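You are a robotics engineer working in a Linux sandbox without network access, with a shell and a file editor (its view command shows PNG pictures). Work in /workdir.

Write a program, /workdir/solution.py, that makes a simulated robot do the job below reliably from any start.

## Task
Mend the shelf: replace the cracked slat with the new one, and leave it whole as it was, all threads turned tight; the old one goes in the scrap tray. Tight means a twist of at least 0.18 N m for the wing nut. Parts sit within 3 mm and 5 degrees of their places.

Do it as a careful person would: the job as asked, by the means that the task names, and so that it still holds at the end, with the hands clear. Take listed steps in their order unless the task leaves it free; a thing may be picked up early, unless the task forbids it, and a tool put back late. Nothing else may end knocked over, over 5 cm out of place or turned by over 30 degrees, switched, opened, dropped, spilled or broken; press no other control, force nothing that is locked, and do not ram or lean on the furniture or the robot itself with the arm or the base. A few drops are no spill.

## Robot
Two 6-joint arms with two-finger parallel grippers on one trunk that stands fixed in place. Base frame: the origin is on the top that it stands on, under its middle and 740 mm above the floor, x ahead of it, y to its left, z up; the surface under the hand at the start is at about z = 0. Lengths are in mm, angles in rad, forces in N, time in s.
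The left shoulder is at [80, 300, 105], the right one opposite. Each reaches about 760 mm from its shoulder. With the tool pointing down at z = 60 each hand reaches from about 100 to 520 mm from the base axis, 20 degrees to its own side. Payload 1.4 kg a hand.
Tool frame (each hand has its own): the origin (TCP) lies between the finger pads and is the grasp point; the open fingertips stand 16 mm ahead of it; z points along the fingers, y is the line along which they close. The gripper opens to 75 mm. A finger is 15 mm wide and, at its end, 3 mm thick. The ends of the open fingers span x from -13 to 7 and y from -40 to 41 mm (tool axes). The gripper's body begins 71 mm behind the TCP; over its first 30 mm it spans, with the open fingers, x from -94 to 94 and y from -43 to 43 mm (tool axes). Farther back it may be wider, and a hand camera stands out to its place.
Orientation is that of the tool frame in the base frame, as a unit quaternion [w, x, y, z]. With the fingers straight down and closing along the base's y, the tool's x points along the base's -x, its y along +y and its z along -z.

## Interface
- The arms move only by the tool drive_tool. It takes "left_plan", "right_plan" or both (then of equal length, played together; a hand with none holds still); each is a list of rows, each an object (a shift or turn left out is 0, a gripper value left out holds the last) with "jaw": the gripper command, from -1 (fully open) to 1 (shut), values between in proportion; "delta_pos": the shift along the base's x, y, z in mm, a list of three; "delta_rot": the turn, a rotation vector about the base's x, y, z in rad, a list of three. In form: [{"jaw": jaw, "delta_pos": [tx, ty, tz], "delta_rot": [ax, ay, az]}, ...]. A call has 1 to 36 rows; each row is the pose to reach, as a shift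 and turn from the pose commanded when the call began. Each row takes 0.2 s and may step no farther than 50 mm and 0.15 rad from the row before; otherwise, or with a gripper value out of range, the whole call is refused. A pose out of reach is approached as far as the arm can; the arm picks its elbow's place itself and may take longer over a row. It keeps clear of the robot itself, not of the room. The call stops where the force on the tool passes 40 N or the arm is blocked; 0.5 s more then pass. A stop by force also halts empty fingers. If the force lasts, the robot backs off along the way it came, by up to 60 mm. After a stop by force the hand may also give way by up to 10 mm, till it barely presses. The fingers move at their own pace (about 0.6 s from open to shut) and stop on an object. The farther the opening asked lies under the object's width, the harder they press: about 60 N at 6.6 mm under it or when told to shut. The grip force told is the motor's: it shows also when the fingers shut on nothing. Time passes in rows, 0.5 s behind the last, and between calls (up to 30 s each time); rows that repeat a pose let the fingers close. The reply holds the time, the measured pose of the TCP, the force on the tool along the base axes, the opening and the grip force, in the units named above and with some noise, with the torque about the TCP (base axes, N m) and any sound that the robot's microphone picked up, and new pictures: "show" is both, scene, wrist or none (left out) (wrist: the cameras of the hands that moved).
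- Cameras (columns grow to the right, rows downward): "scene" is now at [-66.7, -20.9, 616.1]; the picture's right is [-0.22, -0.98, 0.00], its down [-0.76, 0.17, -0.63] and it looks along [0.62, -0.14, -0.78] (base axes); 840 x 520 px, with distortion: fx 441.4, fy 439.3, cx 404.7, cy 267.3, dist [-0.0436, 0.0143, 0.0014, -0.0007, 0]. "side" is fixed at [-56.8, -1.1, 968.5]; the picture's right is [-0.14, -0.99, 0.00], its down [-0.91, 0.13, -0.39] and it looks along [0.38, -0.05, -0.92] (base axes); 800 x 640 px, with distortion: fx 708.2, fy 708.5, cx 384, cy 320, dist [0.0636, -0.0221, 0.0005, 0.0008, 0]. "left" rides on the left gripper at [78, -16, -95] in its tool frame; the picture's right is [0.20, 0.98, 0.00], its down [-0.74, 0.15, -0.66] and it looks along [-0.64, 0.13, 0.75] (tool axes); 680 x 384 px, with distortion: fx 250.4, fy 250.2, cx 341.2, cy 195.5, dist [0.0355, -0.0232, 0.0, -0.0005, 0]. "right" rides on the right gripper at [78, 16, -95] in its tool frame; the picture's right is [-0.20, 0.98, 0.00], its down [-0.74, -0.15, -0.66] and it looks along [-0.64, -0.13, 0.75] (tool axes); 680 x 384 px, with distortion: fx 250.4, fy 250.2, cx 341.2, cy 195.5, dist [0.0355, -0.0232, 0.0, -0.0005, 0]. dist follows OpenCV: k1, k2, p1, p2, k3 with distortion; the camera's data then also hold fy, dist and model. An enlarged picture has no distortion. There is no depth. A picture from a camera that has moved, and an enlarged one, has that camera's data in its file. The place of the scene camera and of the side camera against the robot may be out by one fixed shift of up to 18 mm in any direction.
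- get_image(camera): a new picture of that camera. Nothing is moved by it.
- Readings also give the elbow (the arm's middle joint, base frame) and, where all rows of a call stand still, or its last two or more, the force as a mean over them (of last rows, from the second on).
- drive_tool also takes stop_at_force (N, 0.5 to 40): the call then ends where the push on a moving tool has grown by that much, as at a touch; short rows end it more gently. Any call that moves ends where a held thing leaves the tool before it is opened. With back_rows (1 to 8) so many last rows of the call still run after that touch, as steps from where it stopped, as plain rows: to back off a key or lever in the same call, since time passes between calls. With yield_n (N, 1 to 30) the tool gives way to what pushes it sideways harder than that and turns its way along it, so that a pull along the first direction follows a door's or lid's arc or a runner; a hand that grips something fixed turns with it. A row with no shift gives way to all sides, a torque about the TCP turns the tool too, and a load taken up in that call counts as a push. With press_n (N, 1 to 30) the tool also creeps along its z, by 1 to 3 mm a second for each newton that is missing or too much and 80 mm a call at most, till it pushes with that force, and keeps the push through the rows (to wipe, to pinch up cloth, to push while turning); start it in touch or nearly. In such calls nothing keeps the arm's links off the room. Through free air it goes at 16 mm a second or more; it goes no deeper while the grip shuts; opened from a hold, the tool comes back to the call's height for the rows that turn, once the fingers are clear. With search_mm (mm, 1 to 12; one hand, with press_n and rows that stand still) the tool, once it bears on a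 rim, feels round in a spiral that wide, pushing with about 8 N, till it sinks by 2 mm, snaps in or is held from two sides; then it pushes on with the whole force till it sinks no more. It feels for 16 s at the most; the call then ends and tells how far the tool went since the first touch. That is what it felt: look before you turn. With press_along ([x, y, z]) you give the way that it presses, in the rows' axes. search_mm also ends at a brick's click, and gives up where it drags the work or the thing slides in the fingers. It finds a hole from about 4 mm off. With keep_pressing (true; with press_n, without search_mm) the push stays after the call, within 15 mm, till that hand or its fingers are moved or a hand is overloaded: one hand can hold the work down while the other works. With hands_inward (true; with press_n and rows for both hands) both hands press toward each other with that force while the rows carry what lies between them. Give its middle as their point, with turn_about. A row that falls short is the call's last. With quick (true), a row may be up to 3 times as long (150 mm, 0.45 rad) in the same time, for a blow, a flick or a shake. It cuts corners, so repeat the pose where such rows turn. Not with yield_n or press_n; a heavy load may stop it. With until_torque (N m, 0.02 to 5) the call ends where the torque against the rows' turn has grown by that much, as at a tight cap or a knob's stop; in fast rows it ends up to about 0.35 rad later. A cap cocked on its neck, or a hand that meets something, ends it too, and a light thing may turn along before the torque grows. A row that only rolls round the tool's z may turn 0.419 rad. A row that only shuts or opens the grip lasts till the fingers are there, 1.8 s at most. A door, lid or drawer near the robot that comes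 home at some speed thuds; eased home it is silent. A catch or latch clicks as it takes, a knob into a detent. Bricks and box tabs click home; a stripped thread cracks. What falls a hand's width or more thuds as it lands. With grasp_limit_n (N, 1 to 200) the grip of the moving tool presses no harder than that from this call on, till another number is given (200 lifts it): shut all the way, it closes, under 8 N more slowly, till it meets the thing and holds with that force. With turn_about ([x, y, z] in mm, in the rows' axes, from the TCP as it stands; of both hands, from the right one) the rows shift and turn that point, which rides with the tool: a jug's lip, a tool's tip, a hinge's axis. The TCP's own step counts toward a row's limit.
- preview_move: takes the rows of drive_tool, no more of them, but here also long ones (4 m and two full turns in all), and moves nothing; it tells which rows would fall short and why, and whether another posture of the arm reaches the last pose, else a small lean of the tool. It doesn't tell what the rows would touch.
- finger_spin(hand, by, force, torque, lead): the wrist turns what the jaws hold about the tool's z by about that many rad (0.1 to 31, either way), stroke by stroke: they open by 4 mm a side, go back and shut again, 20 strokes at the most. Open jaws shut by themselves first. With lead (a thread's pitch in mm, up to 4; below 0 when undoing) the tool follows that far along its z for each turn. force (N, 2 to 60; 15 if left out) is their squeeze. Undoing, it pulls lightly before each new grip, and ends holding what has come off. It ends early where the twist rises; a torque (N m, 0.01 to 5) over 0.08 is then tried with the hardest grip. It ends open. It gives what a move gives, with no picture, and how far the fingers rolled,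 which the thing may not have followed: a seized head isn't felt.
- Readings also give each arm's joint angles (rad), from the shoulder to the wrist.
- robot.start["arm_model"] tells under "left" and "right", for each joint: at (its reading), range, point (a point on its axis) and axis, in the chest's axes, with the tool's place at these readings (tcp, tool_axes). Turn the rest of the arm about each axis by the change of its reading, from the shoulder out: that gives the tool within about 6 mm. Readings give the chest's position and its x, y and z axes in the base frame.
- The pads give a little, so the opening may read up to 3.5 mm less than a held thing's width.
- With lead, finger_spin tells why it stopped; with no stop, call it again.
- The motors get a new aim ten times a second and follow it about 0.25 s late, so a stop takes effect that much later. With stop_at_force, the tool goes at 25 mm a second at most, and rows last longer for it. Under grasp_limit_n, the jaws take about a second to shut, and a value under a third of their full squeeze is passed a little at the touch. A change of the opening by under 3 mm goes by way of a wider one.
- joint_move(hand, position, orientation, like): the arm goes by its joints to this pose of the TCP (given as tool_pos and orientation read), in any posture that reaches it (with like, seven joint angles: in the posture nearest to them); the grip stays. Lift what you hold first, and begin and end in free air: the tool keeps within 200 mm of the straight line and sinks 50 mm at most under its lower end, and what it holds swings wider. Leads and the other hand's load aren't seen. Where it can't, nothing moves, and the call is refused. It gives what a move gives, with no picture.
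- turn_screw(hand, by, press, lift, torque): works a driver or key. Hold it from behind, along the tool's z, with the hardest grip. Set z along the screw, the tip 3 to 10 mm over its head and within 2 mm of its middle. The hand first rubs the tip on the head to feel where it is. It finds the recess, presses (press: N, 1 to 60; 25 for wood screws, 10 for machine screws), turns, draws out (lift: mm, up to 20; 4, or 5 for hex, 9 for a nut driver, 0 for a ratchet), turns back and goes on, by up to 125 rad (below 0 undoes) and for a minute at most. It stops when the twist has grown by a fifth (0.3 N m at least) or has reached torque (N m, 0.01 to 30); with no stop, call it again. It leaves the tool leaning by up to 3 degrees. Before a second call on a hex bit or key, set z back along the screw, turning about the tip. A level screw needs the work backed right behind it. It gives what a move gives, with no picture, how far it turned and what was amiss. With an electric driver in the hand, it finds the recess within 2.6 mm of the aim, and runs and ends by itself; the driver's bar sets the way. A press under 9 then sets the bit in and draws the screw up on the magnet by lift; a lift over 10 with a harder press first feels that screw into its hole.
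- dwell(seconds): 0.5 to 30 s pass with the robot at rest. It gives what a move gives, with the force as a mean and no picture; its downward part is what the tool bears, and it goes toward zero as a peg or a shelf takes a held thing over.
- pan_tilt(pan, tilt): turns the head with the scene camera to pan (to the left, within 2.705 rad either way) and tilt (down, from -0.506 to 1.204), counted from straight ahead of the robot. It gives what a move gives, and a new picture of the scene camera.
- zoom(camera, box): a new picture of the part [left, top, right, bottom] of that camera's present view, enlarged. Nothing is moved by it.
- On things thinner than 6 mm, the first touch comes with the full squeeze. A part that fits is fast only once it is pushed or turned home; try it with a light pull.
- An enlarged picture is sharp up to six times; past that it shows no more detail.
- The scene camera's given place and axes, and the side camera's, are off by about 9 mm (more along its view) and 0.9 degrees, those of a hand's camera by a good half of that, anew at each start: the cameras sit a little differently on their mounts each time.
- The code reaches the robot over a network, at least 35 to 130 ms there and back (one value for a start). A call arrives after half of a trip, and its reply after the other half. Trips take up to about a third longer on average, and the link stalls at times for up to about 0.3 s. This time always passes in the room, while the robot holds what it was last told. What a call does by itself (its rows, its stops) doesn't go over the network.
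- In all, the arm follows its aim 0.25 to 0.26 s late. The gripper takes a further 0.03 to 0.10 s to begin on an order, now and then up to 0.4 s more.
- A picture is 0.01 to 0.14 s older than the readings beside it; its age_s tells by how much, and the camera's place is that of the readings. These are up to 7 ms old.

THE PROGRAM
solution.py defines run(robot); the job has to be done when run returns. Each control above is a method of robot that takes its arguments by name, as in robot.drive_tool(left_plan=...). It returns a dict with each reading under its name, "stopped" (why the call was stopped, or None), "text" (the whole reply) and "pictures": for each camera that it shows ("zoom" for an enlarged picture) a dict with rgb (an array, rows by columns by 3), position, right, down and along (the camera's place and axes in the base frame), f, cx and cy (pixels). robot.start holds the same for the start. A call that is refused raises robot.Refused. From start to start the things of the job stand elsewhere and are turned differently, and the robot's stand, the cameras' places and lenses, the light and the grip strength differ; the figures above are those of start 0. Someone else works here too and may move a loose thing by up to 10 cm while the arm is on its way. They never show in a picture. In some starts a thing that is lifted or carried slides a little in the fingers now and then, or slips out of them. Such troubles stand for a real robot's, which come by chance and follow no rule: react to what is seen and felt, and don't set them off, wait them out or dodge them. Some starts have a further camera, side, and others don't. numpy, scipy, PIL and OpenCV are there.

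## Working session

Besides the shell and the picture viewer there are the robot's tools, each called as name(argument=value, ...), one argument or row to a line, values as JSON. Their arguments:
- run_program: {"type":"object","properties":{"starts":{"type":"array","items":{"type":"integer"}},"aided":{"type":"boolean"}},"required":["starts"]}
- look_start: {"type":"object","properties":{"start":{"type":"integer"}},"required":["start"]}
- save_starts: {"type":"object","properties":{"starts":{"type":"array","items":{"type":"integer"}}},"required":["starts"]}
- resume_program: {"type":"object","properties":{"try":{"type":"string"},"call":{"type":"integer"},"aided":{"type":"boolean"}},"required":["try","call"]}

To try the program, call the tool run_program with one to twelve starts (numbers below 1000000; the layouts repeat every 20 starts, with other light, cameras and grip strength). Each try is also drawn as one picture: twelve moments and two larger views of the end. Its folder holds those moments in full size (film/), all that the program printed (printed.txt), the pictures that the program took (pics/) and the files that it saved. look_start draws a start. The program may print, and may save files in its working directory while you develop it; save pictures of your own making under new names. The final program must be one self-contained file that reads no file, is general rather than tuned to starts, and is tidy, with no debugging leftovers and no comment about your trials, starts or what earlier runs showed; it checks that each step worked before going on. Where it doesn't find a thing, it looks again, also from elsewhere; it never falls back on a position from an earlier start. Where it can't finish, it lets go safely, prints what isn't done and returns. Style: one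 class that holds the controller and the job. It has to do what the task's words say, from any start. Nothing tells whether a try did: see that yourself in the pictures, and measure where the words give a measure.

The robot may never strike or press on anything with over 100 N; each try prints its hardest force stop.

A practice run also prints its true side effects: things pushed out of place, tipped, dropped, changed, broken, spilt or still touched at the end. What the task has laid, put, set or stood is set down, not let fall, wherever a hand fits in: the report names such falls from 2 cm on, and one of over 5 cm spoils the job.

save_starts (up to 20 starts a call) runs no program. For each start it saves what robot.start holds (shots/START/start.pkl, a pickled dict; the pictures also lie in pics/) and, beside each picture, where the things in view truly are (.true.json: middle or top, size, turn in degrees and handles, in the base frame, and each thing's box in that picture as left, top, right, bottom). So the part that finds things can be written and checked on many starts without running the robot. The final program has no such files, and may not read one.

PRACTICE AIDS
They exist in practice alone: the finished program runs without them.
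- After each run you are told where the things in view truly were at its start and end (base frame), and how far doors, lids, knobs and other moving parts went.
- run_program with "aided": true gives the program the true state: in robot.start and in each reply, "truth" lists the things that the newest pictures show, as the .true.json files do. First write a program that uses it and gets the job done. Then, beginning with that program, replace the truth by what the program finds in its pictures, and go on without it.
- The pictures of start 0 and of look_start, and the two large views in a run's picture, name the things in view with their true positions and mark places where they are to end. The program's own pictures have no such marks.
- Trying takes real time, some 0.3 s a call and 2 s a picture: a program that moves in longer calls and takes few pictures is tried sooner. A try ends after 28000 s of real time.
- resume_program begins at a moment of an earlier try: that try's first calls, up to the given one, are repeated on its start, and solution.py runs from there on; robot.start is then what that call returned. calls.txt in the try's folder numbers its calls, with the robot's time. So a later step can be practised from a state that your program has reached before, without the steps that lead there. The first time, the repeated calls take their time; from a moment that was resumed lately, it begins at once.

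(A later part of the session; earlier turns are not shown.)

View /workdir/dev/m0.png

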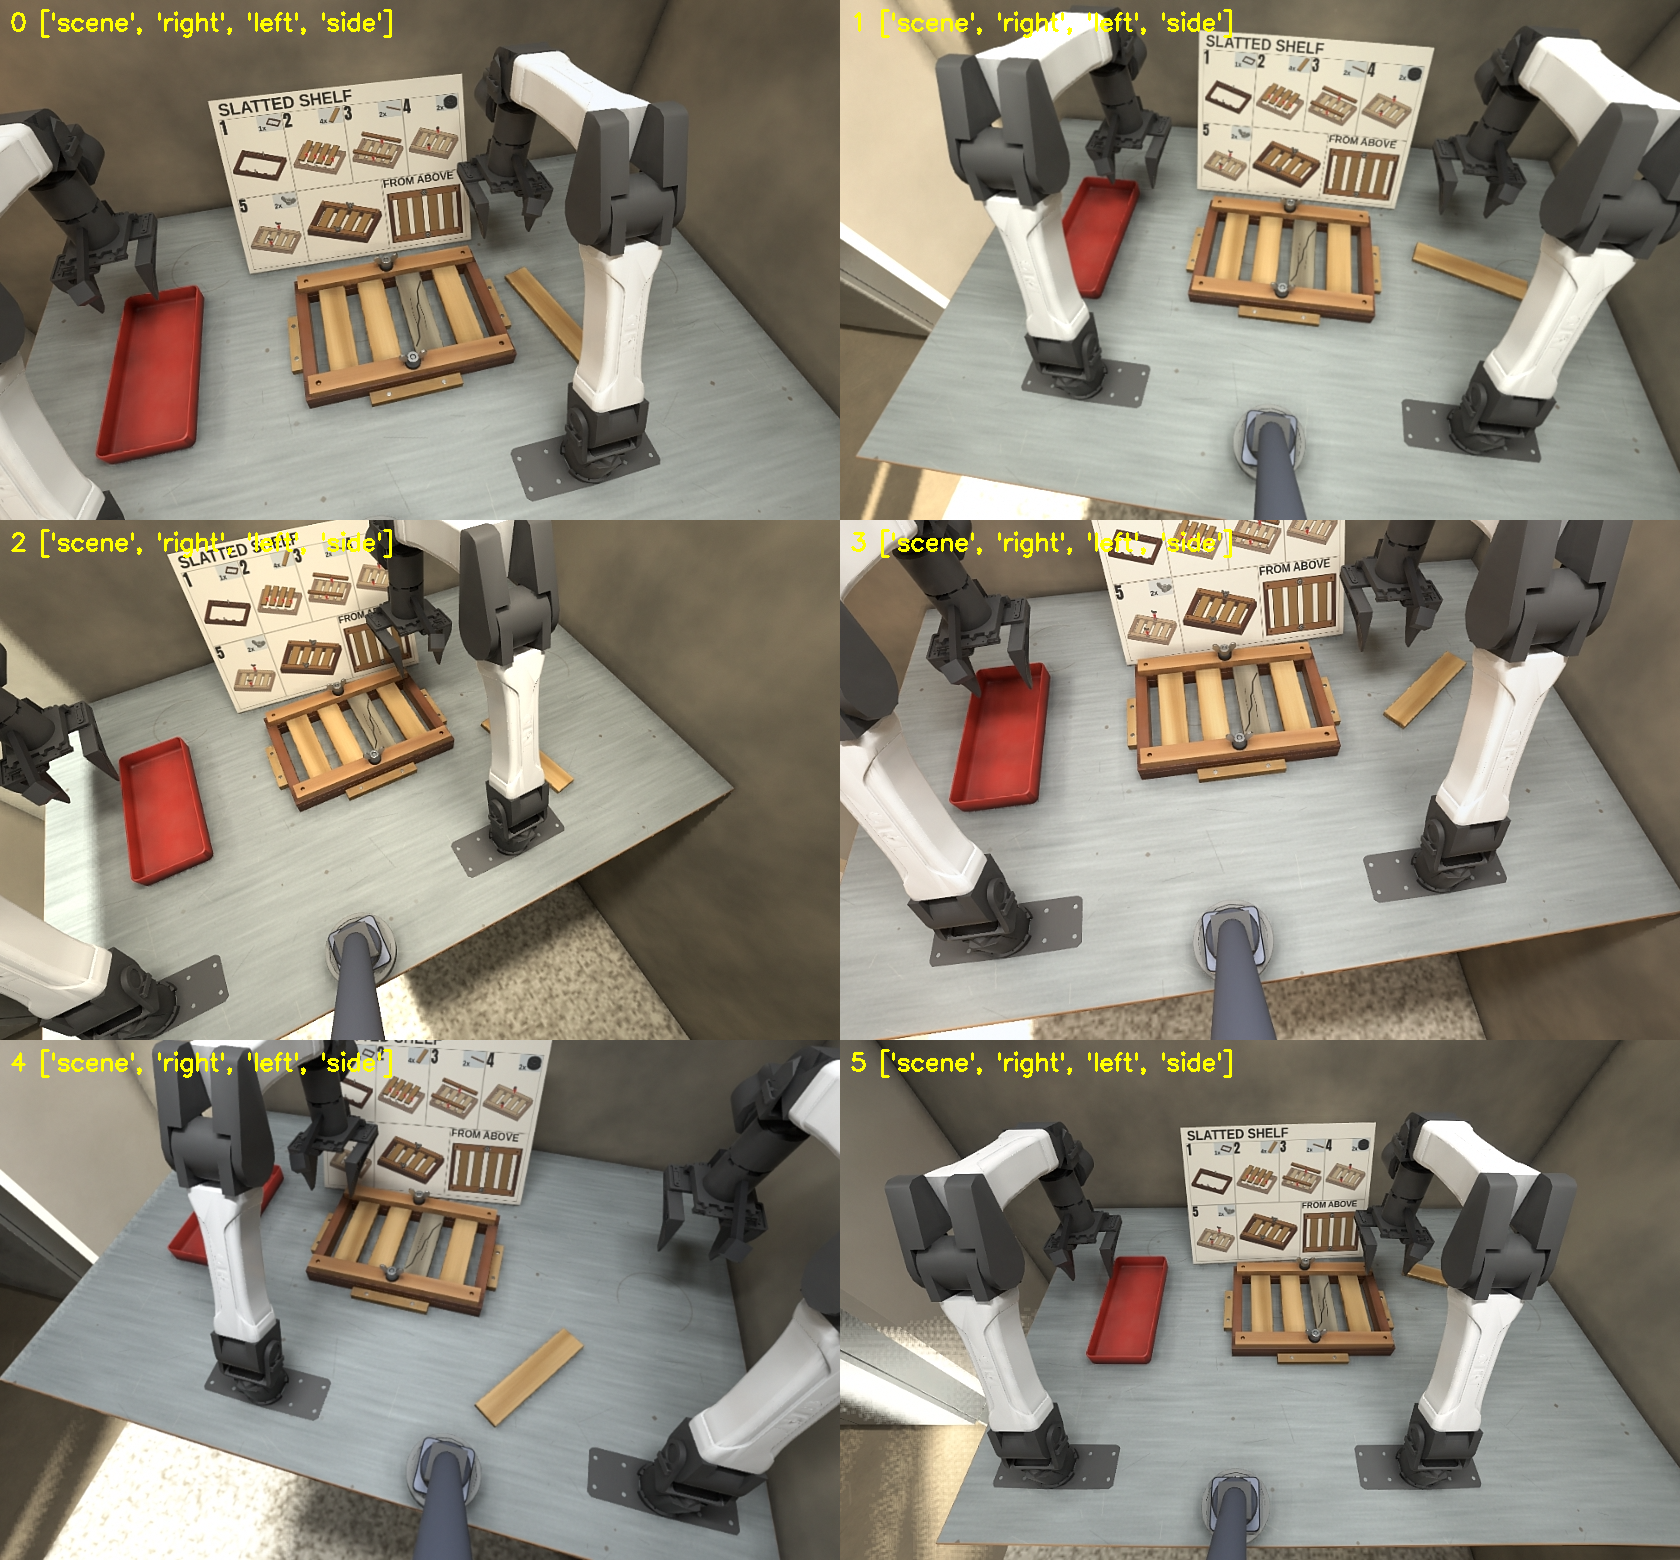

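View /workdir/dev/m1.png

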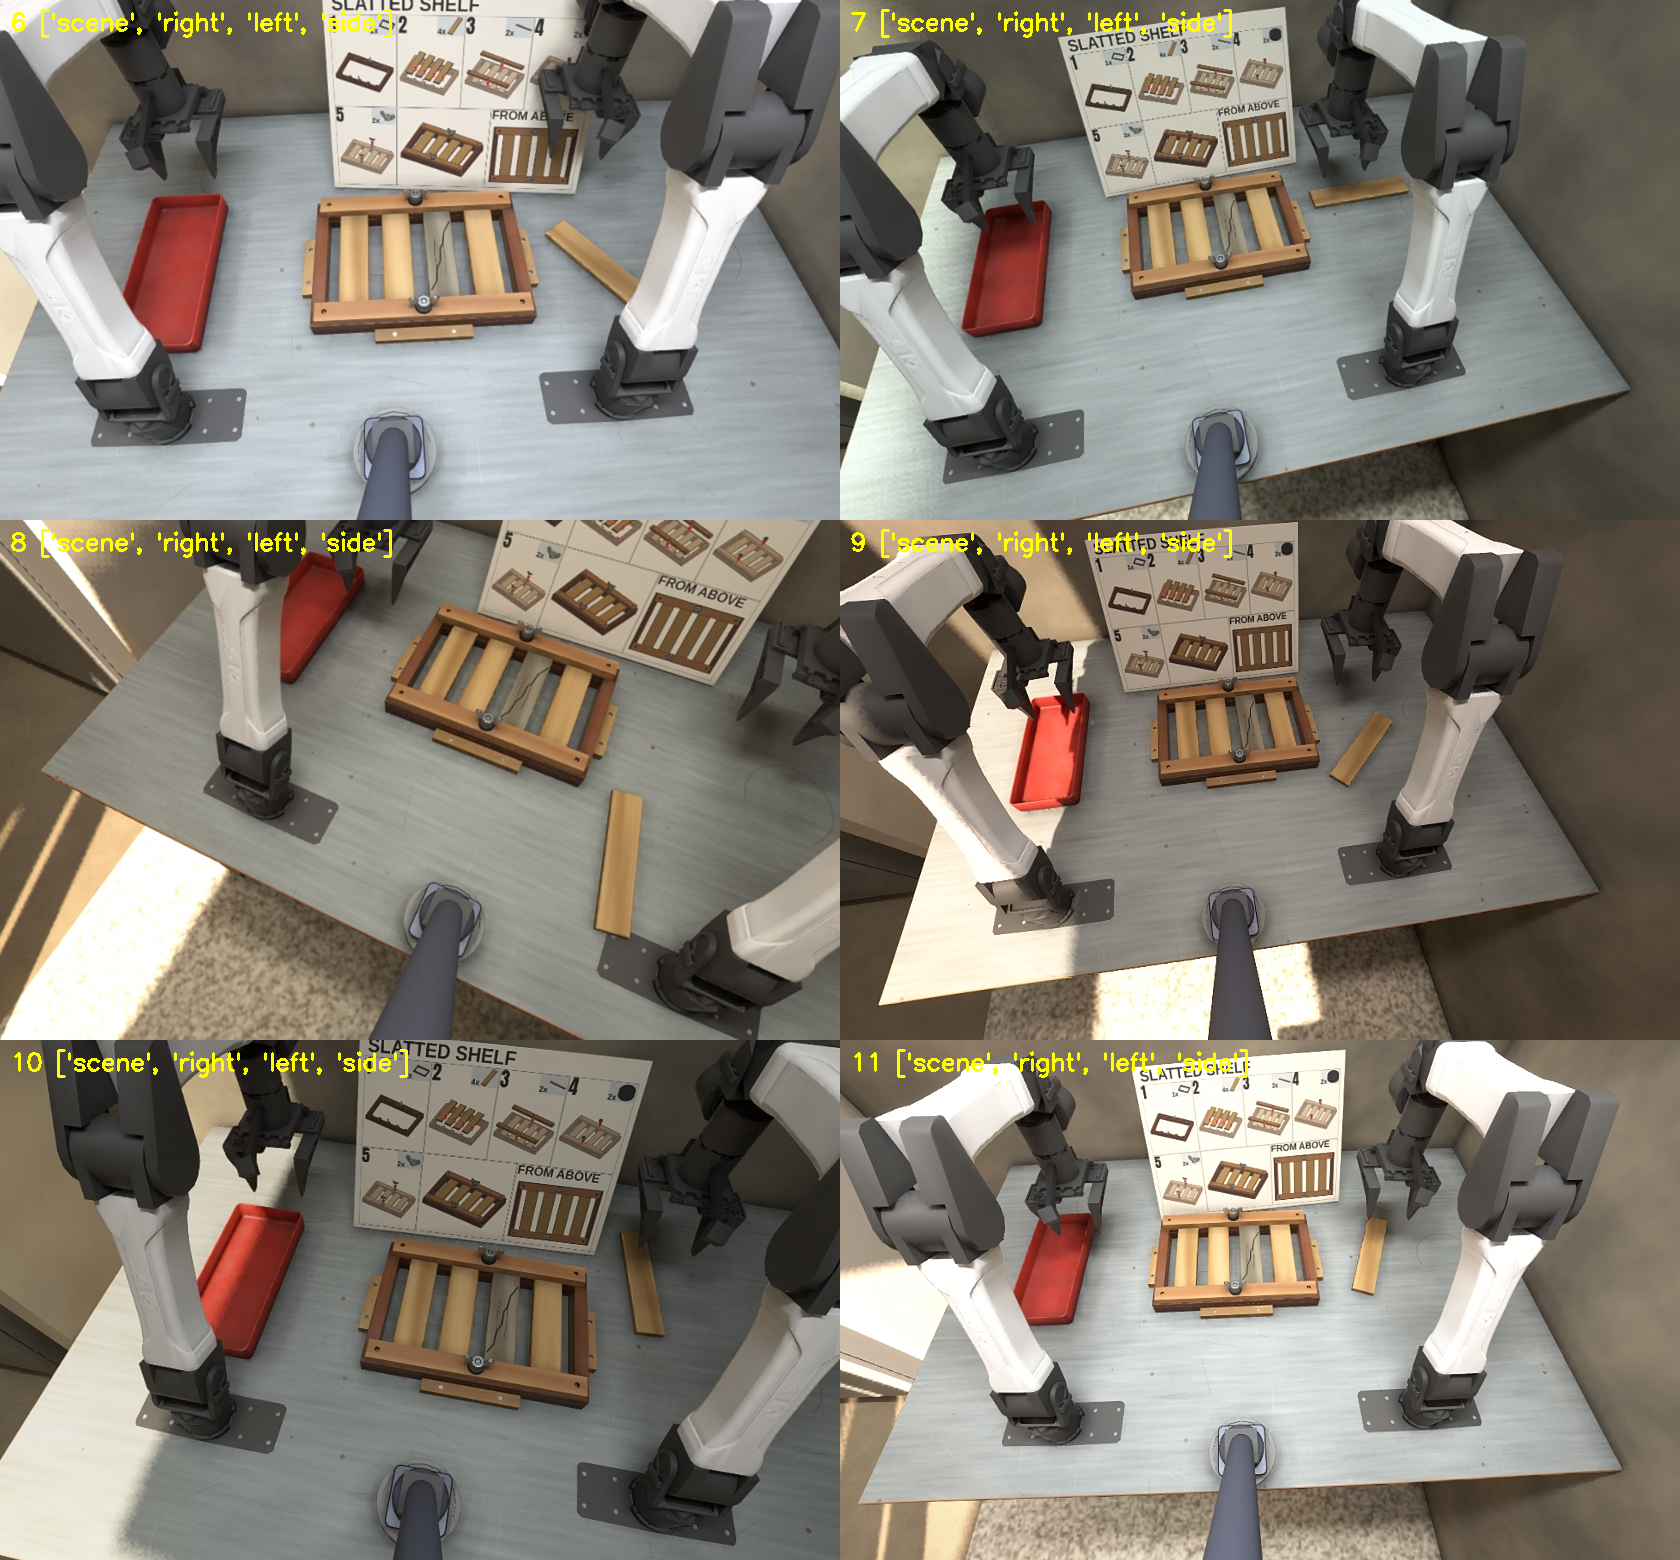

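View /workdir/dev/m2.png

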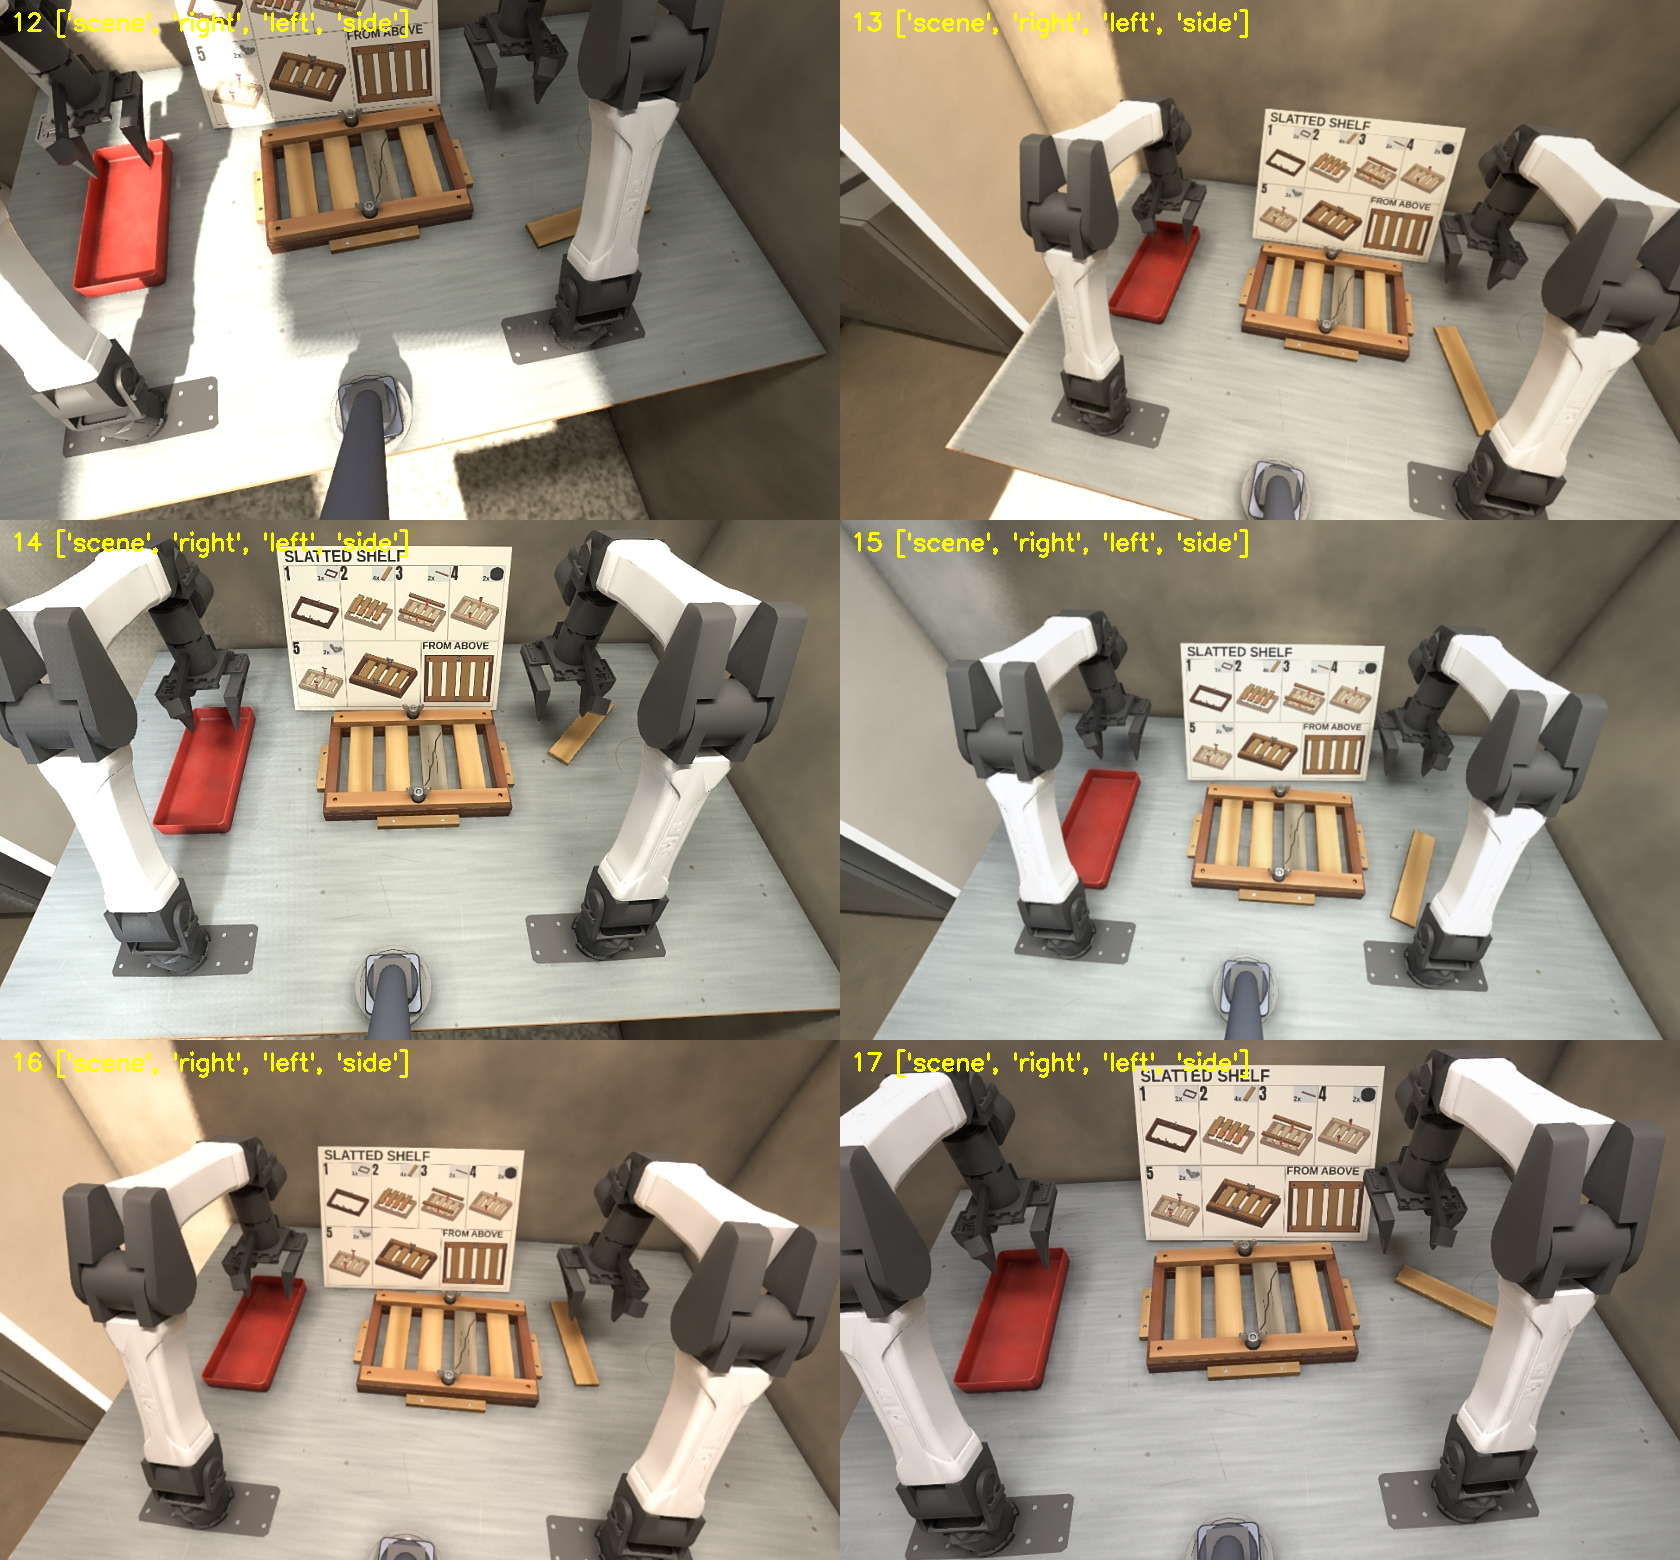

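```bash
cd /workdir; cat > dev/tr.py <<'E'
import json,glob,pickle
for s in range(20):
    th={}
    for f in glob.glob(f'shots/{s}/pics/*.true.json'):
        for t in json.load(open(f))['things']:
            th[(t['name'],tuple(t.get('centre',t.get('top'))))]=t
    d=pickle.load(open(f'shots/{s}/start.pkl','rb'))
    print('---',s,list(d['pictures']),d['head pan, tilt'],d['left_tool_pos'],d['right_tool_pos'],d['chest position'])
    for k in sorted(th):
        if k[0] in('scrap','spacer collar'): continue
        print('   ',k[0],k[1],th[k]['size'],th[k]['yaw'])
E
python3 dev/tr.py
```

```text
--- 0 ['scene', 'right', 'left', 'side'] [-0.22, 0.888] [396.5, 295.7, 115.0] [398.2, -295.6, 120.3] [0.1, 0.2, 105.1]
    cracked slat (328.0, -130.0, 26.0) [44.0, 207.0, 12.0] -90.0
    holding batten (234.0, -97.0, 39.0) [304.0, 28.0, 14.0] -90.0
    holding batten (422.0, -97.0, 39.0) [304.0, 28.0, 14.0] -90.0
    leaflet (585.0, -69.0, 133.0) [420.0, 193.0, 265.0] -92.0
    scrap tray (333.0, 283.0, 18.0) [120.0, 270.0, 35.0] -90.0
    shelf frame (328.0, -97.0, 32.0) [320.0, 220.0, 63.0] -90.0
    slat (286.0, -353.0, 6.0) [44.0, 207.0, 12.0] 105.0
    slat (328.0, -196.0, 26.0) [44.0, 207.0, 12.0] -90.0
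    slat (328.0, -64.0, 26.0) [44.0, 207.0, 12.0] -90.0
    slat (328.0, 2.0, 26.0) [44.0, 207.0, 12.0] -90.0
    wing nut (234.0, -97.0, 64.0) [41.0, 17.0, 21.0] -90.0
    wing nut (422.0, -97.0, 64.0) [41.0, 17.0, 21.0] -90.0
--- 1 ['scene', 'right', 'left', 'side'] [0.133, 1.028] [395.9, 295.9, 114.8] [398.4, -296.2, 120.3] [-0.2, 0.0, 105.1]
    cracked slat (328.0, -30.0, 26.0) [44.0, 207.0, 12.0] -90.0
    holding batten (234.0, 3.0, 39.0) [304.0, 28.0, 14.0] -90.0
    holding batten (422.0, 3.0, 39.0) [304.0, 28.0, 14.0] -90.0
    leaflet (584.0, -6.0, 133.0) [420.0, 193.0, 265.0] -90.0
    scrap tray (333.0, 383.0, 18.0) [120.0, 270.0, 35.0] -90.0
    shelf frame (328.0, 3.0, 32.0) [320.0, 220.0, 63.0] -90.0
    slat (328.0, -96.0, 26.0) [44.0, 207.0, 12.0] -90.0
    slat (328.0, 36.0, 26.0) [44.0, 207.0, 12.0] -90.0
    slat (328.0, 102.0, 26.0) [44.0, 207.0, 12.0] -90.0
    slat (349.0, -345.0, 6.0) [44.0, 207.0, 12.0] 162.0
    wing nut (234.0, 3.0, 64.0) [41.0, 17.0, 21.0] -90.0
    wing nut (422.0, 3.0, 64.0) [41.0, 17.0, 21.0] -90.0
--- 2 ['scene', 'right', 'left', 'side'] [-0.442, 1.045] [397.0, 295.9, 119.2] [397.0, -295.7, 120.5] [0.0, 0.1, 105.1]
    cracked slat (378.0, -180.0, 26.0) [44.0, 207.0, 12.0] -90.0
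    holding batten (284.0, -147.0, 39.0) [304.0, 28.0, 14.0] -90.0
    holding batten (472.0, -147.0, 39.0) [304.0, 28.0, 14.0] -90.0
    leaflet (629.0, -156.0, 133.0) [420.0, 193.0, 265.0] -95.0
    scrap tray (383.0, 233.0, 18.0) [120.0, 270.0, 35.0] -90.0
    shelf frame (378.0, -147.0, 32.0) [320.0, 220.0, 63.0] -90.0
    slat (196.0, -429.0, 6.0) [44.0, 207.0, 12.0] 102.0
    slat (378.0, -246.0, 26.0) [44.0, 207.0, 12.0] -90.0
    slat (378.0, -114.0, 26.0) [44.0, 207.0, 12.0] -90.0
    slat (378.0, -48.0, 26.0) [44.0, 207.0, 12.0] -90.0
    wing nut (284.0, -147.0, 64.0) [41.0, 17.0, 21.0] -90.0
    wing nut (472.0, -147.0, 64.0) [41.0, 17.0, 21.0] -90.0
--- 3 ['scene', 'right', 'left', 'side'] [-0.148, 1.091] [396.1, 295.7, 115.0] [397.2, -296.2, 120.6] [0.1, -0.1, 105.0]
    cracked slat (378.0, -80.0, 26.0) [44.0, 207.0, 12.0] -90.0
    holding batten (284.0, -47.0, 39.0) [304.0, 28.0, 14.0] -90.0
    holding batten (472.0, -47.0, 39.0) [304.0, 28.0, 14.0] -90.0
    leaflet (624.0, -71.0, 133.0) [420.0, 193.0, 265.0] -87.0
    scrap tray (383.0, 333.0, 18.0) [120.0, 270.0, 35.0] -90.0
    shelf frame (378.0, -47.0, 32.0) [320.0, 220.0, 63.0] -90.0
    slat (378.0, -146.0, 26.0) [44.0, 207.0, 12.0] -90.0
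    slat (378.0, -14.0, 26.0) [44.0, 207.0, 12.0] -90.0
    slat (378.0, 52.0, 26.0) [44.0, 207.0, 12.0] -90.0
    slat (384.0, -401.0, 6.0) [44.0, 207.0, 12.0] 37.0
    wing nut (284.0, -47.0, 64.0) [41.0, 17.0, 21.0] -90.0
    wing nut (472.0, -47.0, 64.0) [41.0, 17.0, 21.0] -90.0
--- 4 ['scene', 'right', 'left', 'side'] [0.279, 1.044] [397.7, 295.9, 119.5] [399.0, -296.5, 127.7] [-0.1, -0.2, 105.0]
    cracked slat (378.0, 120.0, 26.0) [44.0, 207.0, 12.0] -90.0
    holding batten (284.0, 153.0, 39.0) [304.0, 28.0, 14.0] -90.0
    holding batten (472.0, 153.0, 39.0) [304.0, 28.0, 14.0] -90.0
    leaflet (624.0, 176.0, 133.0) [420.0, 193.0, 265.0] -84.0
    scrap tray (383.0, 533.0, 18.0) [120.0, 270.0, 35.0] -90.0
    shelf frame (378.0, 153.0, 32.0) [320.0, 220.0, 63.0] -90.0
    slat (182.0, -104.0, 6.0) [44.0, 207.0, 12.0] -126.0
    slat (378.0, 54.0, 26.0) [44.0, 207.0, 12.0] -90.0
    slat (378.0, 186.0, 26.0) [44.0, 207.0, 12.0] -90.0
    slat (378.0, 252.0, 26.0) [44.0, 207.0, 12.0] -90.0
    wing nut (284.0, 153.0, 64.0) [41.0, 17.0, 21.0] -90.0
    wing nut (472.0, 153.0, 64.0) [41.0, 17.0, 21.0] -90.0
--- 5 ['scene', 'right', 'left', 'side'] [0.003, 0.935] [397.6, 295.2, 108.8] [398.4, -295.7, 119.9] [0.1, 0.2, 104.8]
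    cracked slat (378.0, -180.0, 26.0) [44.0, 207.0, 12.0] -90.0
    holding batten (284.0, -147.0, 39.0) [304.0, 28.0, 14.0] -90.0
    holding batten (472.0, -147.0, 39.0) [304.0, 28.0, 14.0] -90.0
    leaflet (628.0, -90.0, 133.0) [420.0, 193.0, 265.0] -86.0
    scrap tray (383.0, 233.0, 18.0) [120.0, 270.0, 35.0] -90.0
    shelf frame (378.0, -147.0, 32.0) [320.0, 220.0, 63.0] -90.0
    slat (378.0, -246.0, 26.0) [44.0, 207.0, 12.0] -90.0
    slat (378.0, -114.0, 26.0) [44.0, 207.0, 12.0] -90.0
    slat (378.0, -48.0, 26.0) [44.0, 207.0, 12.0] -90.0
    slat (469.0, -493.0, 6.0) [44.0, 207.0, 12.0] 158.0
    wing nut (284.0, -147.0, 64.0) [41.0, 17.0, 21.0] -90.0
    wing nut (472.0, -147.0, 64.0) [41.0, 17.0, 21.0] -90.0
--- 6 ['scene', 'right', 'left', 'side'] [-0.049, 1.037] [396.7, 296.3, 115.4] [397.0, -295.9, 121.3] [0.1, -0.0, 104.8]
    cracked slat (278.0, -80.0, 26.0) [44.0, 207.0, 12.0] -90.0
    holding batten (184.0, -47.0, 39.0) [304.0, 28.0, 14.0] -90.0
    holding batten (372.0, -47.0, 39.0) [304.0, 28.0, 14.0] -90.0
    leaflet (520.0, -128.0, 133.0) [420.0, 193.0, 265.0] -95.0
    scrap tray (283.0, 333.0, 18.0) [120.0, 270.0, 35.0] -90.0
    shelf frame (278.0, -47.0, 32.0) [320.0, 220.0, 63.0] -90.0
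    slat (251.0, -335.0, 6.0) [44.0, 207.0, 12.0] -54.0
    slat (278.0, -146.0, 26.0) [44.0, 207.0, 12.0] -90.0
    slat (278.0, -14.0, 26.0) [44.0, 207.0, 12.0] -90.0
    slat (278.0, 52.0, 26.0) [44.0, 207.0, 12.0] -90.0
    wing nut (184.0, -47.0, 64.0) [41.0, 17.0, 21.0] -90.0
    wing nut (372.0, -47.0, 64.0) [41.0, 17.0, 21.0] -90.0
--- 7 ['scene', 'right', 'left', 'side'] [-0.194, 1.0] [397.5, 295.4, 116.1] [397.4, -296.5, 121.7] [0.1, 0.1, 104.9]
    cracked slat (378.0, -80.0, 26.0) [44.0, 207.0, 12.0] -90.0
    holding batten (284.0, -47.0, 39.0) [304.0, 28.0, 14.0] -90.0
    holding batten (472.0, -47.0, 39.0) [304.0, 28.0, 14.0] -90.0
    leaflet (631.0, -44.0, 133.0) [420.0, 193.0, 265.0] -88.0
    scrap tray (383.0, 333.0, 18.0) [120.0, 270.0, 35.0] -90.0
    shelf frame (378.0, -47.0, 32.0) [320.0, 220.0, 63.0] -90.0
    slat (378.0, -146.0, 26.0) [44.0, 207.0, 12.0] -90.0
    slat (378.0, -14.0, 26.0) [44.0, 207.0, 12.0] -90.0
    slat (378.0, 52.0, 26.0) [44.0, 207.0, 12.0] -90.0
    slat (430.0, -363.0, 6.0) [44.0, 207.0, 12.0] 1.0
    wing nut (284.0, -47.0, 64.0) [41.0, 17.0, 21.0] -90.0
    wing nut (472.0, -47.0, 64.0) [41.0, 17.0, 21.0] -90.0
--- 8 ['scene', 'right', 'left', 'side'] [0.428, 1.136] [396.6, 295.8, 114.9] [397.4, -296.3, 120.6] [-0.0, -0.1, 105.0]
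    cracked slat (378.0, 20.0, 26.0) [44.0, 207.0, 12.0] -90.0
    holding batten (284.0, 53.0, 39.0) [304.0, 28.0, 14.0] -90.0
    holding batten (472.0, 53.0, 39.0) [304.0, 28.0, 14.0] -90.0
    leaflet (635.0, -50.0, 133.0) [420.0, 193.0, 265.0] -88.0
    scrap tray (383.0, 433.0, 18.0) [120.0, 270.0, 35.0] -90.0
    shelf frame (378.0, 53.0, 32.0) [320.0, 220.0, 63.0] -90.0
    slat (183.0, -189.0, 6.0) [44.0, 207.0, 12.0] -82.0
    slat (378.0, -46.0, 26.0) [44.0, 207.0, 12.0] -90.0
    slat (378.0, 86.0, 26.0) [44.0, 207.0, 12.0] -90.0
    slat (378.0, 152.0, 26.0) [44.0, 207.0, 12.0] -90.0
    wing nut (284.0, 53.0, 64.0) [41.0, 17.0, 21.0] -90.0
    wing nut (472.0, 53.0, 64.0) [41.0, 17.0, 21.0] -90.0
--- 9 ['scene', 'right', 'left', 'side'] [-0.14, 1.093] [397.2, 295.9, 116.4] [396.8, -296.4, 121.7] [-0.0, -0.2, 104.9]
    cracked slat (378.0, -80.0, 26.0) [44.0, 207.0, 12.0] -90.0
    holding batten (284.0, -47.0, 39.0) [304.0, 28.0, 14.0] -90.0
    holding batten (472.0, -47.0, 39.0) [304.0, 28.0, 14.0] -90.0
    leaflet (633.0, -14.0, 133.0) [420.0, 193.0, 265.0] -89.0
    scrap tray (383.0, 333.0, 18.0) [120.0, 270.0, 35.0] -90.0
    shelf frame (378.0, -47.0, 32.0) [320.0, 220.0, 63.0] -90.0
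    slat (302.0, -313.0, 6.0) [44.0, 207.0, 12.0] 45.0
    slat (378.0, -146.0, 26.0) [44.0, 207.0, 12.0] -90.0
    slat (378.0, -14.0, 26.0) [44.0, 207.0, 12.0] -90.0
    slat (378.0, 52.0, 26.0) [44.0, 207.0, 12.0] -90.0
    wing nut (284.0, -47.0, 64.0) [41.0, 17.0, 21.0] -90.0
    wing nut (472.0, -47.0, 64.0) [41.0, 17.0, 21.0] -90.0
--- 10 ['scene', 'right', 'left', 'side'] [0.182, 1.033] [396.4, 295.9, 115.2] [397.1, -296.5, 121.2] [0.2, 0.1, 105.1]
    cracked slat (278.0, -80.0, 26.0) [44.0, 207.0, 12.0] -90.0
    holding batten (184.0, -47.0, 39.0) [304.0, 28.0, 14.0] -90.0
    holding batten (372.0, -47.0, 39.0) [304.0, 28.0, 14.0] -90.0
    leaflet (534.0, -16.0, 133.0) [420.0, 193.0, 265.0] -87.0
    scrap tray (283.0, 333.0, 18.0) [120.0, 270.0, 35.0] -90.0
    shelf frame (278.0, -47.0, 32.0) [320.0, 220.0, 63.0] -90.0
    slat (278.0, -146.0, 26.0) [44.0, 207.0, 12.0] -90.0
    slat (278.0, -14.0, 26.0) [44.0, 207.0, 12.0] -90.0
    slat (278.0, 52.0, 26.0) [44.0, 207.0, 12.0] -90.0
    slat (411.0, -307.0, 6.0) [44.0, 207.0, 12.0] 93.0
    wing nut (184.0, -47.0, 64.0) [41.0, 17.0, 21.0] -90.0
    wing nut (372.0, -47.0, 64.0) [41.0, 17.0, 21.0] -90.0
--- 11 ['scene', 'right', 'left', 'side'] [-0.026, 1.031] [396.5, 295.9, 115.3] [396.7, -295.6, 120.6] [-0.0, -0.0, 105.2]
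    cracked slat (378.0, -30.0, 26.0) [44.0, 207.0, 12.0] -90.0
    holding batten (284.0, 3.0, 39.0) [304.0, 28.0, 14.0] -90.0
    holding batten (472.0, 3.0, 39.0) [304.0, 28.0, 14.0] -90.0
    leaflet (628.0, -30.0, 133.0) [420.0, 193.0, 265.0] -85.0
    scrap tray (383.0, 383.0, 18.0) [120.0, 270.0, 35.0] -90.0
    shelf frame (378.0, 3.0, 32.0) [320.0, 220.0, 63.0] -90.0
    slat (378.0, -96.0, 26.0) [44.0, 207.0, 12.0] -90.0
    slat (378.0, 36.0, 26.0) [44.0, 207.0, 12.0] -90.0
    slat (378.0, 102.0, 26.0) [44.0, 207.0, 12.0] -90.0
    slat (389.0, -287.0, 6.0) [44.0, 207.0, 12.0] -111.0
    wing nut (284.0, 3.0, 64.0) [41.0, 17.0, 21.0] -90.0
    wing nut (472.0, 3.0, 64.0) [41.0, 17.0, 21.0] -90.0
--- 12 ['scene', 'right', 'left', 'side'] [-0.202, 1.112] [396.5, 296.0, 115.4] [397.6, -295.9, 120.7] [0.1, -0.1, 105.0]
    cracked slat (378.0, -80.0, 26.0) [44.0, 207.0, 12.0] -90.0
    holding batten (284.0, -47.0, 39.0) [304.0, 28.0, 14.0] -90.0
    holding batten (472.0, -47.0, 39.0) [304.0, 28.0, 14.0] -90.0
    leaflet (634.0, -15.0, 133.0) [420.0, 193.0, 265.0] -94.0
    scrap tray (383.0, 333.0, 18.0) [120.0, 270.0, 35.0] -90.0
    shelf frame (378.0, -47.0, 32.0) [320.0, 220.0, 63.0] -90.0
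    slat (229.0, -392.0, 6.0) [44.0, 207.0, 12.0] -172.0
    slat (378.0, -146.0, 26.0) [44.0, 207.0, 12.0] -90.0
    slat (378.0, -14.0, 26.0) [44.0, 207.0, 12.0] -90.0
    slat (378.0, 52.0, 26.0) [44.0, 207.0, 12.0] -90.0
    wing nut (284.0, -47.0, 64.0) [41.0, 17.0, 21.0] -90.0
    wing nut (472.0, -47.0, 64.0) [41.0, 17.0, 21.0] -90.0
--- 13 ['scene', 'right', 'left', 'side'] [0.222, 0.873] [396.1, 295.6, 114.7] [397.9, -295.6, 120.0] [0.1, -0.1, 105.0]
    cracked slat (378.0, -80.0, 26.0) [44.0, 207.0, 12.0] -90.0
    holding batten (284.0, -47.0, 39.0) [304.0, 28.0, 14.0] -90.0
    holding batten (472.0, -47.0, 39.0) [304.0, 28.0, 14.0] -90.0
    leaflet (629.0, -65.0, 133.0) [420.0, 193.0, 265.0] -90.0
    scrap tray (383.0, 333.0, 18.0) [120.0, 270.0, 35.0] -90.0
    shelf frame (378.0, -47.0, 32.0) [320.0, 220.0, 63.0] -90.0
    slat (260.0, -314.0, 6.0) [44.0, 207.0, 12.0] 104.0
    slat (378.0, -146.0, 26.0) [44.0, 207.0, 12.0] -90.0
    slat (378.0, -14.0, 26.0) [44.0, 207.0, 12.0] -90.0
    slat (378.0, 52.0, 26.0) [44.0, 207.0, 12.0] -90.0
    wing nut (284.0, -47.0, 64.0) [41.0, 17.0, 21.0] -90.0
    wing nut (472.0, -47.0, 64.0) [41.0, 17.0, 21.0] -90.0
--- 14 ['scene', 'right', 'left', 'side'] [-0.037, 0.988] [398.1, 295.5, 114.2] [399.0, -296.4, 126.6] [0.0, -0.1, 105.0]
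    cracked slat (378.0, -80.0, 26.0) [44.0, 207.0, 12.0] -90.0
    holding batten (284.0, -47.0, 39.0) [304.0, 28.0, 14.0] -90.0
    holding batten (472.0, -47.0, 39.0) [304.0, 28.0, 14.0] -90.0
    leaflet (622.0, -18.0, 133.0) [420.0, 193.0, 265.0] -92.0
    scrap tray (383.0, 333.0, 18.0) [120.0, 270.0, 35.0] -90.0
    shelf frame (378.0, -47.0, 32.0) [320.0, 220.0, 63.0] -90.0
    slat (378.0, -146.0, 26.0) [44.0, 207.0, 12.0] -90.0
    slat (378.0, -14.0, 26.0) [44.0, 207.0, 12.0] -90.0
    slat (378.0, 52.0, 26.0) [44.0, 207.0, 12.0] -90.0
    slat (464.0, -393.0, 6.0) [44.0, 207.0, 12.0] 47.0
    wing nut (284.0, -47.0, 64.0) [41.0, 17.0, 21.0] -90.0
    wing nut (472.0, -47.0, 64.0) [41.0, 17.0, 21.0] -90.0
--- 15 ['scene', 'right', 'left', 'side'] [0.075, 0.916] [397.5, 295.7, 115.2] [397.6, -295.8, 120.6] [-0.0, -0.0, 105.1]
    cracked slat (278.0, -80.0, 26.0) [44.0, 207.0, 12.0] -90.0
    holding batten (184.0, -47.0, 39.0) [304.0, 28.0, 14.0] -90.0
    holding batten (372.0, -47.0, 39.0) [304.0, 28.0, 14.0] -90.0
    leaflet (537.0, -37.0, 133.0) [420.0, 193.0, 265.0] -86.0
    scrap tray (283.0, 333.0, 18.0) [120.0, 270.0, 35.0] -90.0
    shelf frame (278.0, -47.0, 32.0) [320.0, 220.0, 63.0] -90.0
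    slat (223.0, -317.0, 6.0) [44.0, 207.0, 12.0] -114.0
    slat (278.0, -146.0, 26.0) [44.0, 207.0, 12.0] -90.0
    slat (278.0, -14.0, 26.0) [44.0, 207.0, 12.0] -90.0
    slat (278.0, 52.0, 26.0) [44.0, 207.0, 12.0] -90.0
    wing nut (184.0, -47.0, 64.0) [41.0, 17.0, 21.0] -90.0
    wing nut (372.0, -47.0, 64.0) [41.0, 17.0, 21.0] -90.0
--- 16 ['scene', 'right', 'left', 'side'] [0.094, 0.841] [396.4, 296.1, 114.9] [397.1, -296.7, 120.6] [-0.0, -0.0, 105.1]
    cracked slat (378.0, -80.0, 26.0) [44.0, 207.0, 12.0] -90.0
    holding batten (284.0, -47.0, 39.0) [304.0, 28.0, 14.0] -90.0
    holding batten (472.0, -47.0, 39.0) [304.0, 28.0, 14.0] -90.0
    leaflet (631.0, 32.0, 133.0) [420.0, 193.0, 265.0] -86.0
    scrap tray (383.0, 333.0, 18.0) [120.0, 270.0, 35.0] -90.0
    shelf frame (378.0, -47.0, 32.0) [320.0, 220.0, 63.0] -90.0
    slat (378.0, -146.0, 26.0) [44.0, 207.0, 12.0] -90.0
    slat (378.0, -14.0, 26.0) [44.0, 207.0, 12.0] -90.0
    slat (378.0, 52.0, 26.0) [44.0, 207.0, 12.0] -90.0
    slat (424.0, -301.0, 6.0) [44.0, 207.0, 12.0] 94.0
    wing nut (284.0, -47.0, 64.0) [41.0, 17.0, 21.0] -90.0
    wing nut (472.0, -47.0, 64.0) [41.0, 17.0, 21.0] -90.0
--- 17 ['scene', 'right', 'left', 'side'] [-0.073, 0.922] [397.6, 296.0, 126.3] [398.7, -296.5, 127.3] [-0.0, -0.2, 105.1]
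    cracked slat (378.0, -80.0, 26.0) [44.0, 207.0, 12.0] -90.0
    holding batten (284.0, -47.0, 39.0) [304.0, 28.0, 14.0] -90.0
    holding batten (472.0, -47.0, 39.0) [304.0, 28.0, 14.0] -90.0
    leaflet (636.0, -80.0, 133.0) [420.0, 193.0, 265.0] -94.0
    scrap tray (383.0, 333.0, 18.0) [120.0, 270.0, 35.0] -90.0
    shelf frame (378.0, -47.0, 32.0) [320.0, 220.0, 63.0] -90.0
    slat (374.0, -403.0, 6.0) [44.0, 207.0, 12.0] 141.0
    slat (378.0, -146.0, 26.0) [44.0, 207.0, 12.0] -90.0
    slat (378.0, -14.0, 26.0) [44.0, 207.0, 12.0] -90.0
    slat (378.0, 52.0, 26.0) [44.0, 207.0, 12.0] -90.0
    wing nut (284.0, -47.0, 64.0) [41.0, 17.0, 21.0] -90.0
    wing nut (472.0, -47.0, 64.0) [41.0, 17.0, 21.0] -90.0
--- 18 ['scene', 'right', 'left', 'side'] [0.15, 0.873] [395.9, 296.1, 115.1] [397.5, -296.4, 120.5] [0.2, -0.0, 105.1]
    cracked slat (378.0, -30.0, 26.0) [44.0, 207.0, 12.0] -90.0
    holding batten (284.0, 3.0, 39.0) [304.0, 28.0, 14.0] -90.0
    holding batten (472.0, 3.0, 39.0) [304.0, 28.0, 14.0] -90.0
    leaflet (626.0, -84.0, 133.0) [420.0, 193.0, 265.0] -88.0
    scrap tray (383.0, 383.0, 18.0) [120.0, 270.0, 35.0] -90.0
    shelf frame (378.0, 3.0, 32.0) [320.0, 220.0, 63.0] -90.0
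    slat (259.0, -246.0, 6.0) [44.0, 207.0, 12.0] 58.0
    slat (378.0, -96.0, 26.0) [44.0, 207.0, 12.0] -90.0
    slat (378.0, 36.0, 26.0) [44.0, 207.0, 12.0] -90.0
    slat (378.0, 102.0, 26.0) [44.0, 207.0, 12.0] -90.0
    wing nut (284.0, 3.0, 64.0) [41.0, 17.0, 21.0] -90.0
    wing nut (472.0, 3.0, 64.0) [41.0, 17.0, 21.0] -90.0
--- 19 ['scene', 'right', 'left', 'side'] [-0.056, 0.913] [397.8, 295.2, 105.9] [397.8, -296.5, 121.0] [-0.0, -0.1, 105.0]
    cracked slat (378.0, -130.0, 26.0) [44.0, 207.0, 12.0] -90.0
    holding batten (284.0, -97.0, 39.0) [304.0, 28.0, 14.0] -90.0
    holding batten (472.0, -97.0, 39.0) [304.0, 28.0, 14.0] -90.0
    leaflet (643.0, -77.0, 133.0) [420.0, 193.0, 265.0] -92.0
    scrap tray (383.0, 283.0, 18.0) [120.0, 270.0, 35.0] -90.0
    shelf frame (378.0, -97.0, 32.0) [320.0, 220.0, 63.0] -90.0
    slat (378.0, -196.0, 26.0) [44.0, 207.0, 12.0] -90.0
    slat (378.0, -64.0, 26.0) [44.0, 207.0, 12.0] -90.0
    slat (378.0, 2.0, 26.0) [44.0, 207.0, 12.0] -90.0
    slat (465.0, -400.0, 6.0) [44.0, 207.0, 12.0] 90.0
    wing nut (284.0, -97.0, 64.0) [41.0, 17.0, 21.0] -90.0
    wing nut (472.0, -97.0, 64.0) [41.0, 17.0, 21.0] -90.0
```

```bash
cd /workdir; cat > solution.py <<'E'
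def run(robot):
    for cam,box in [('side',[200,20,535,260]),('side',[300,150,520,250]),('side',[215,70,380,170]),('scene',[380,335,450,385]),('scene',[355,240,420,285]),('scene',[280,235,530,415]),('side',[290,240,550,430])]:
        r=robot.zoom(camera=cam,box=box)
        p=r['pictures']['zoom']
        print({k:(v.shape if k=='rgb' else v) for k,v in p.items()})
    print(r['text']); print(r.keys())
    print([a for a in dir(robot)])
E
```

```text
(no output)
```

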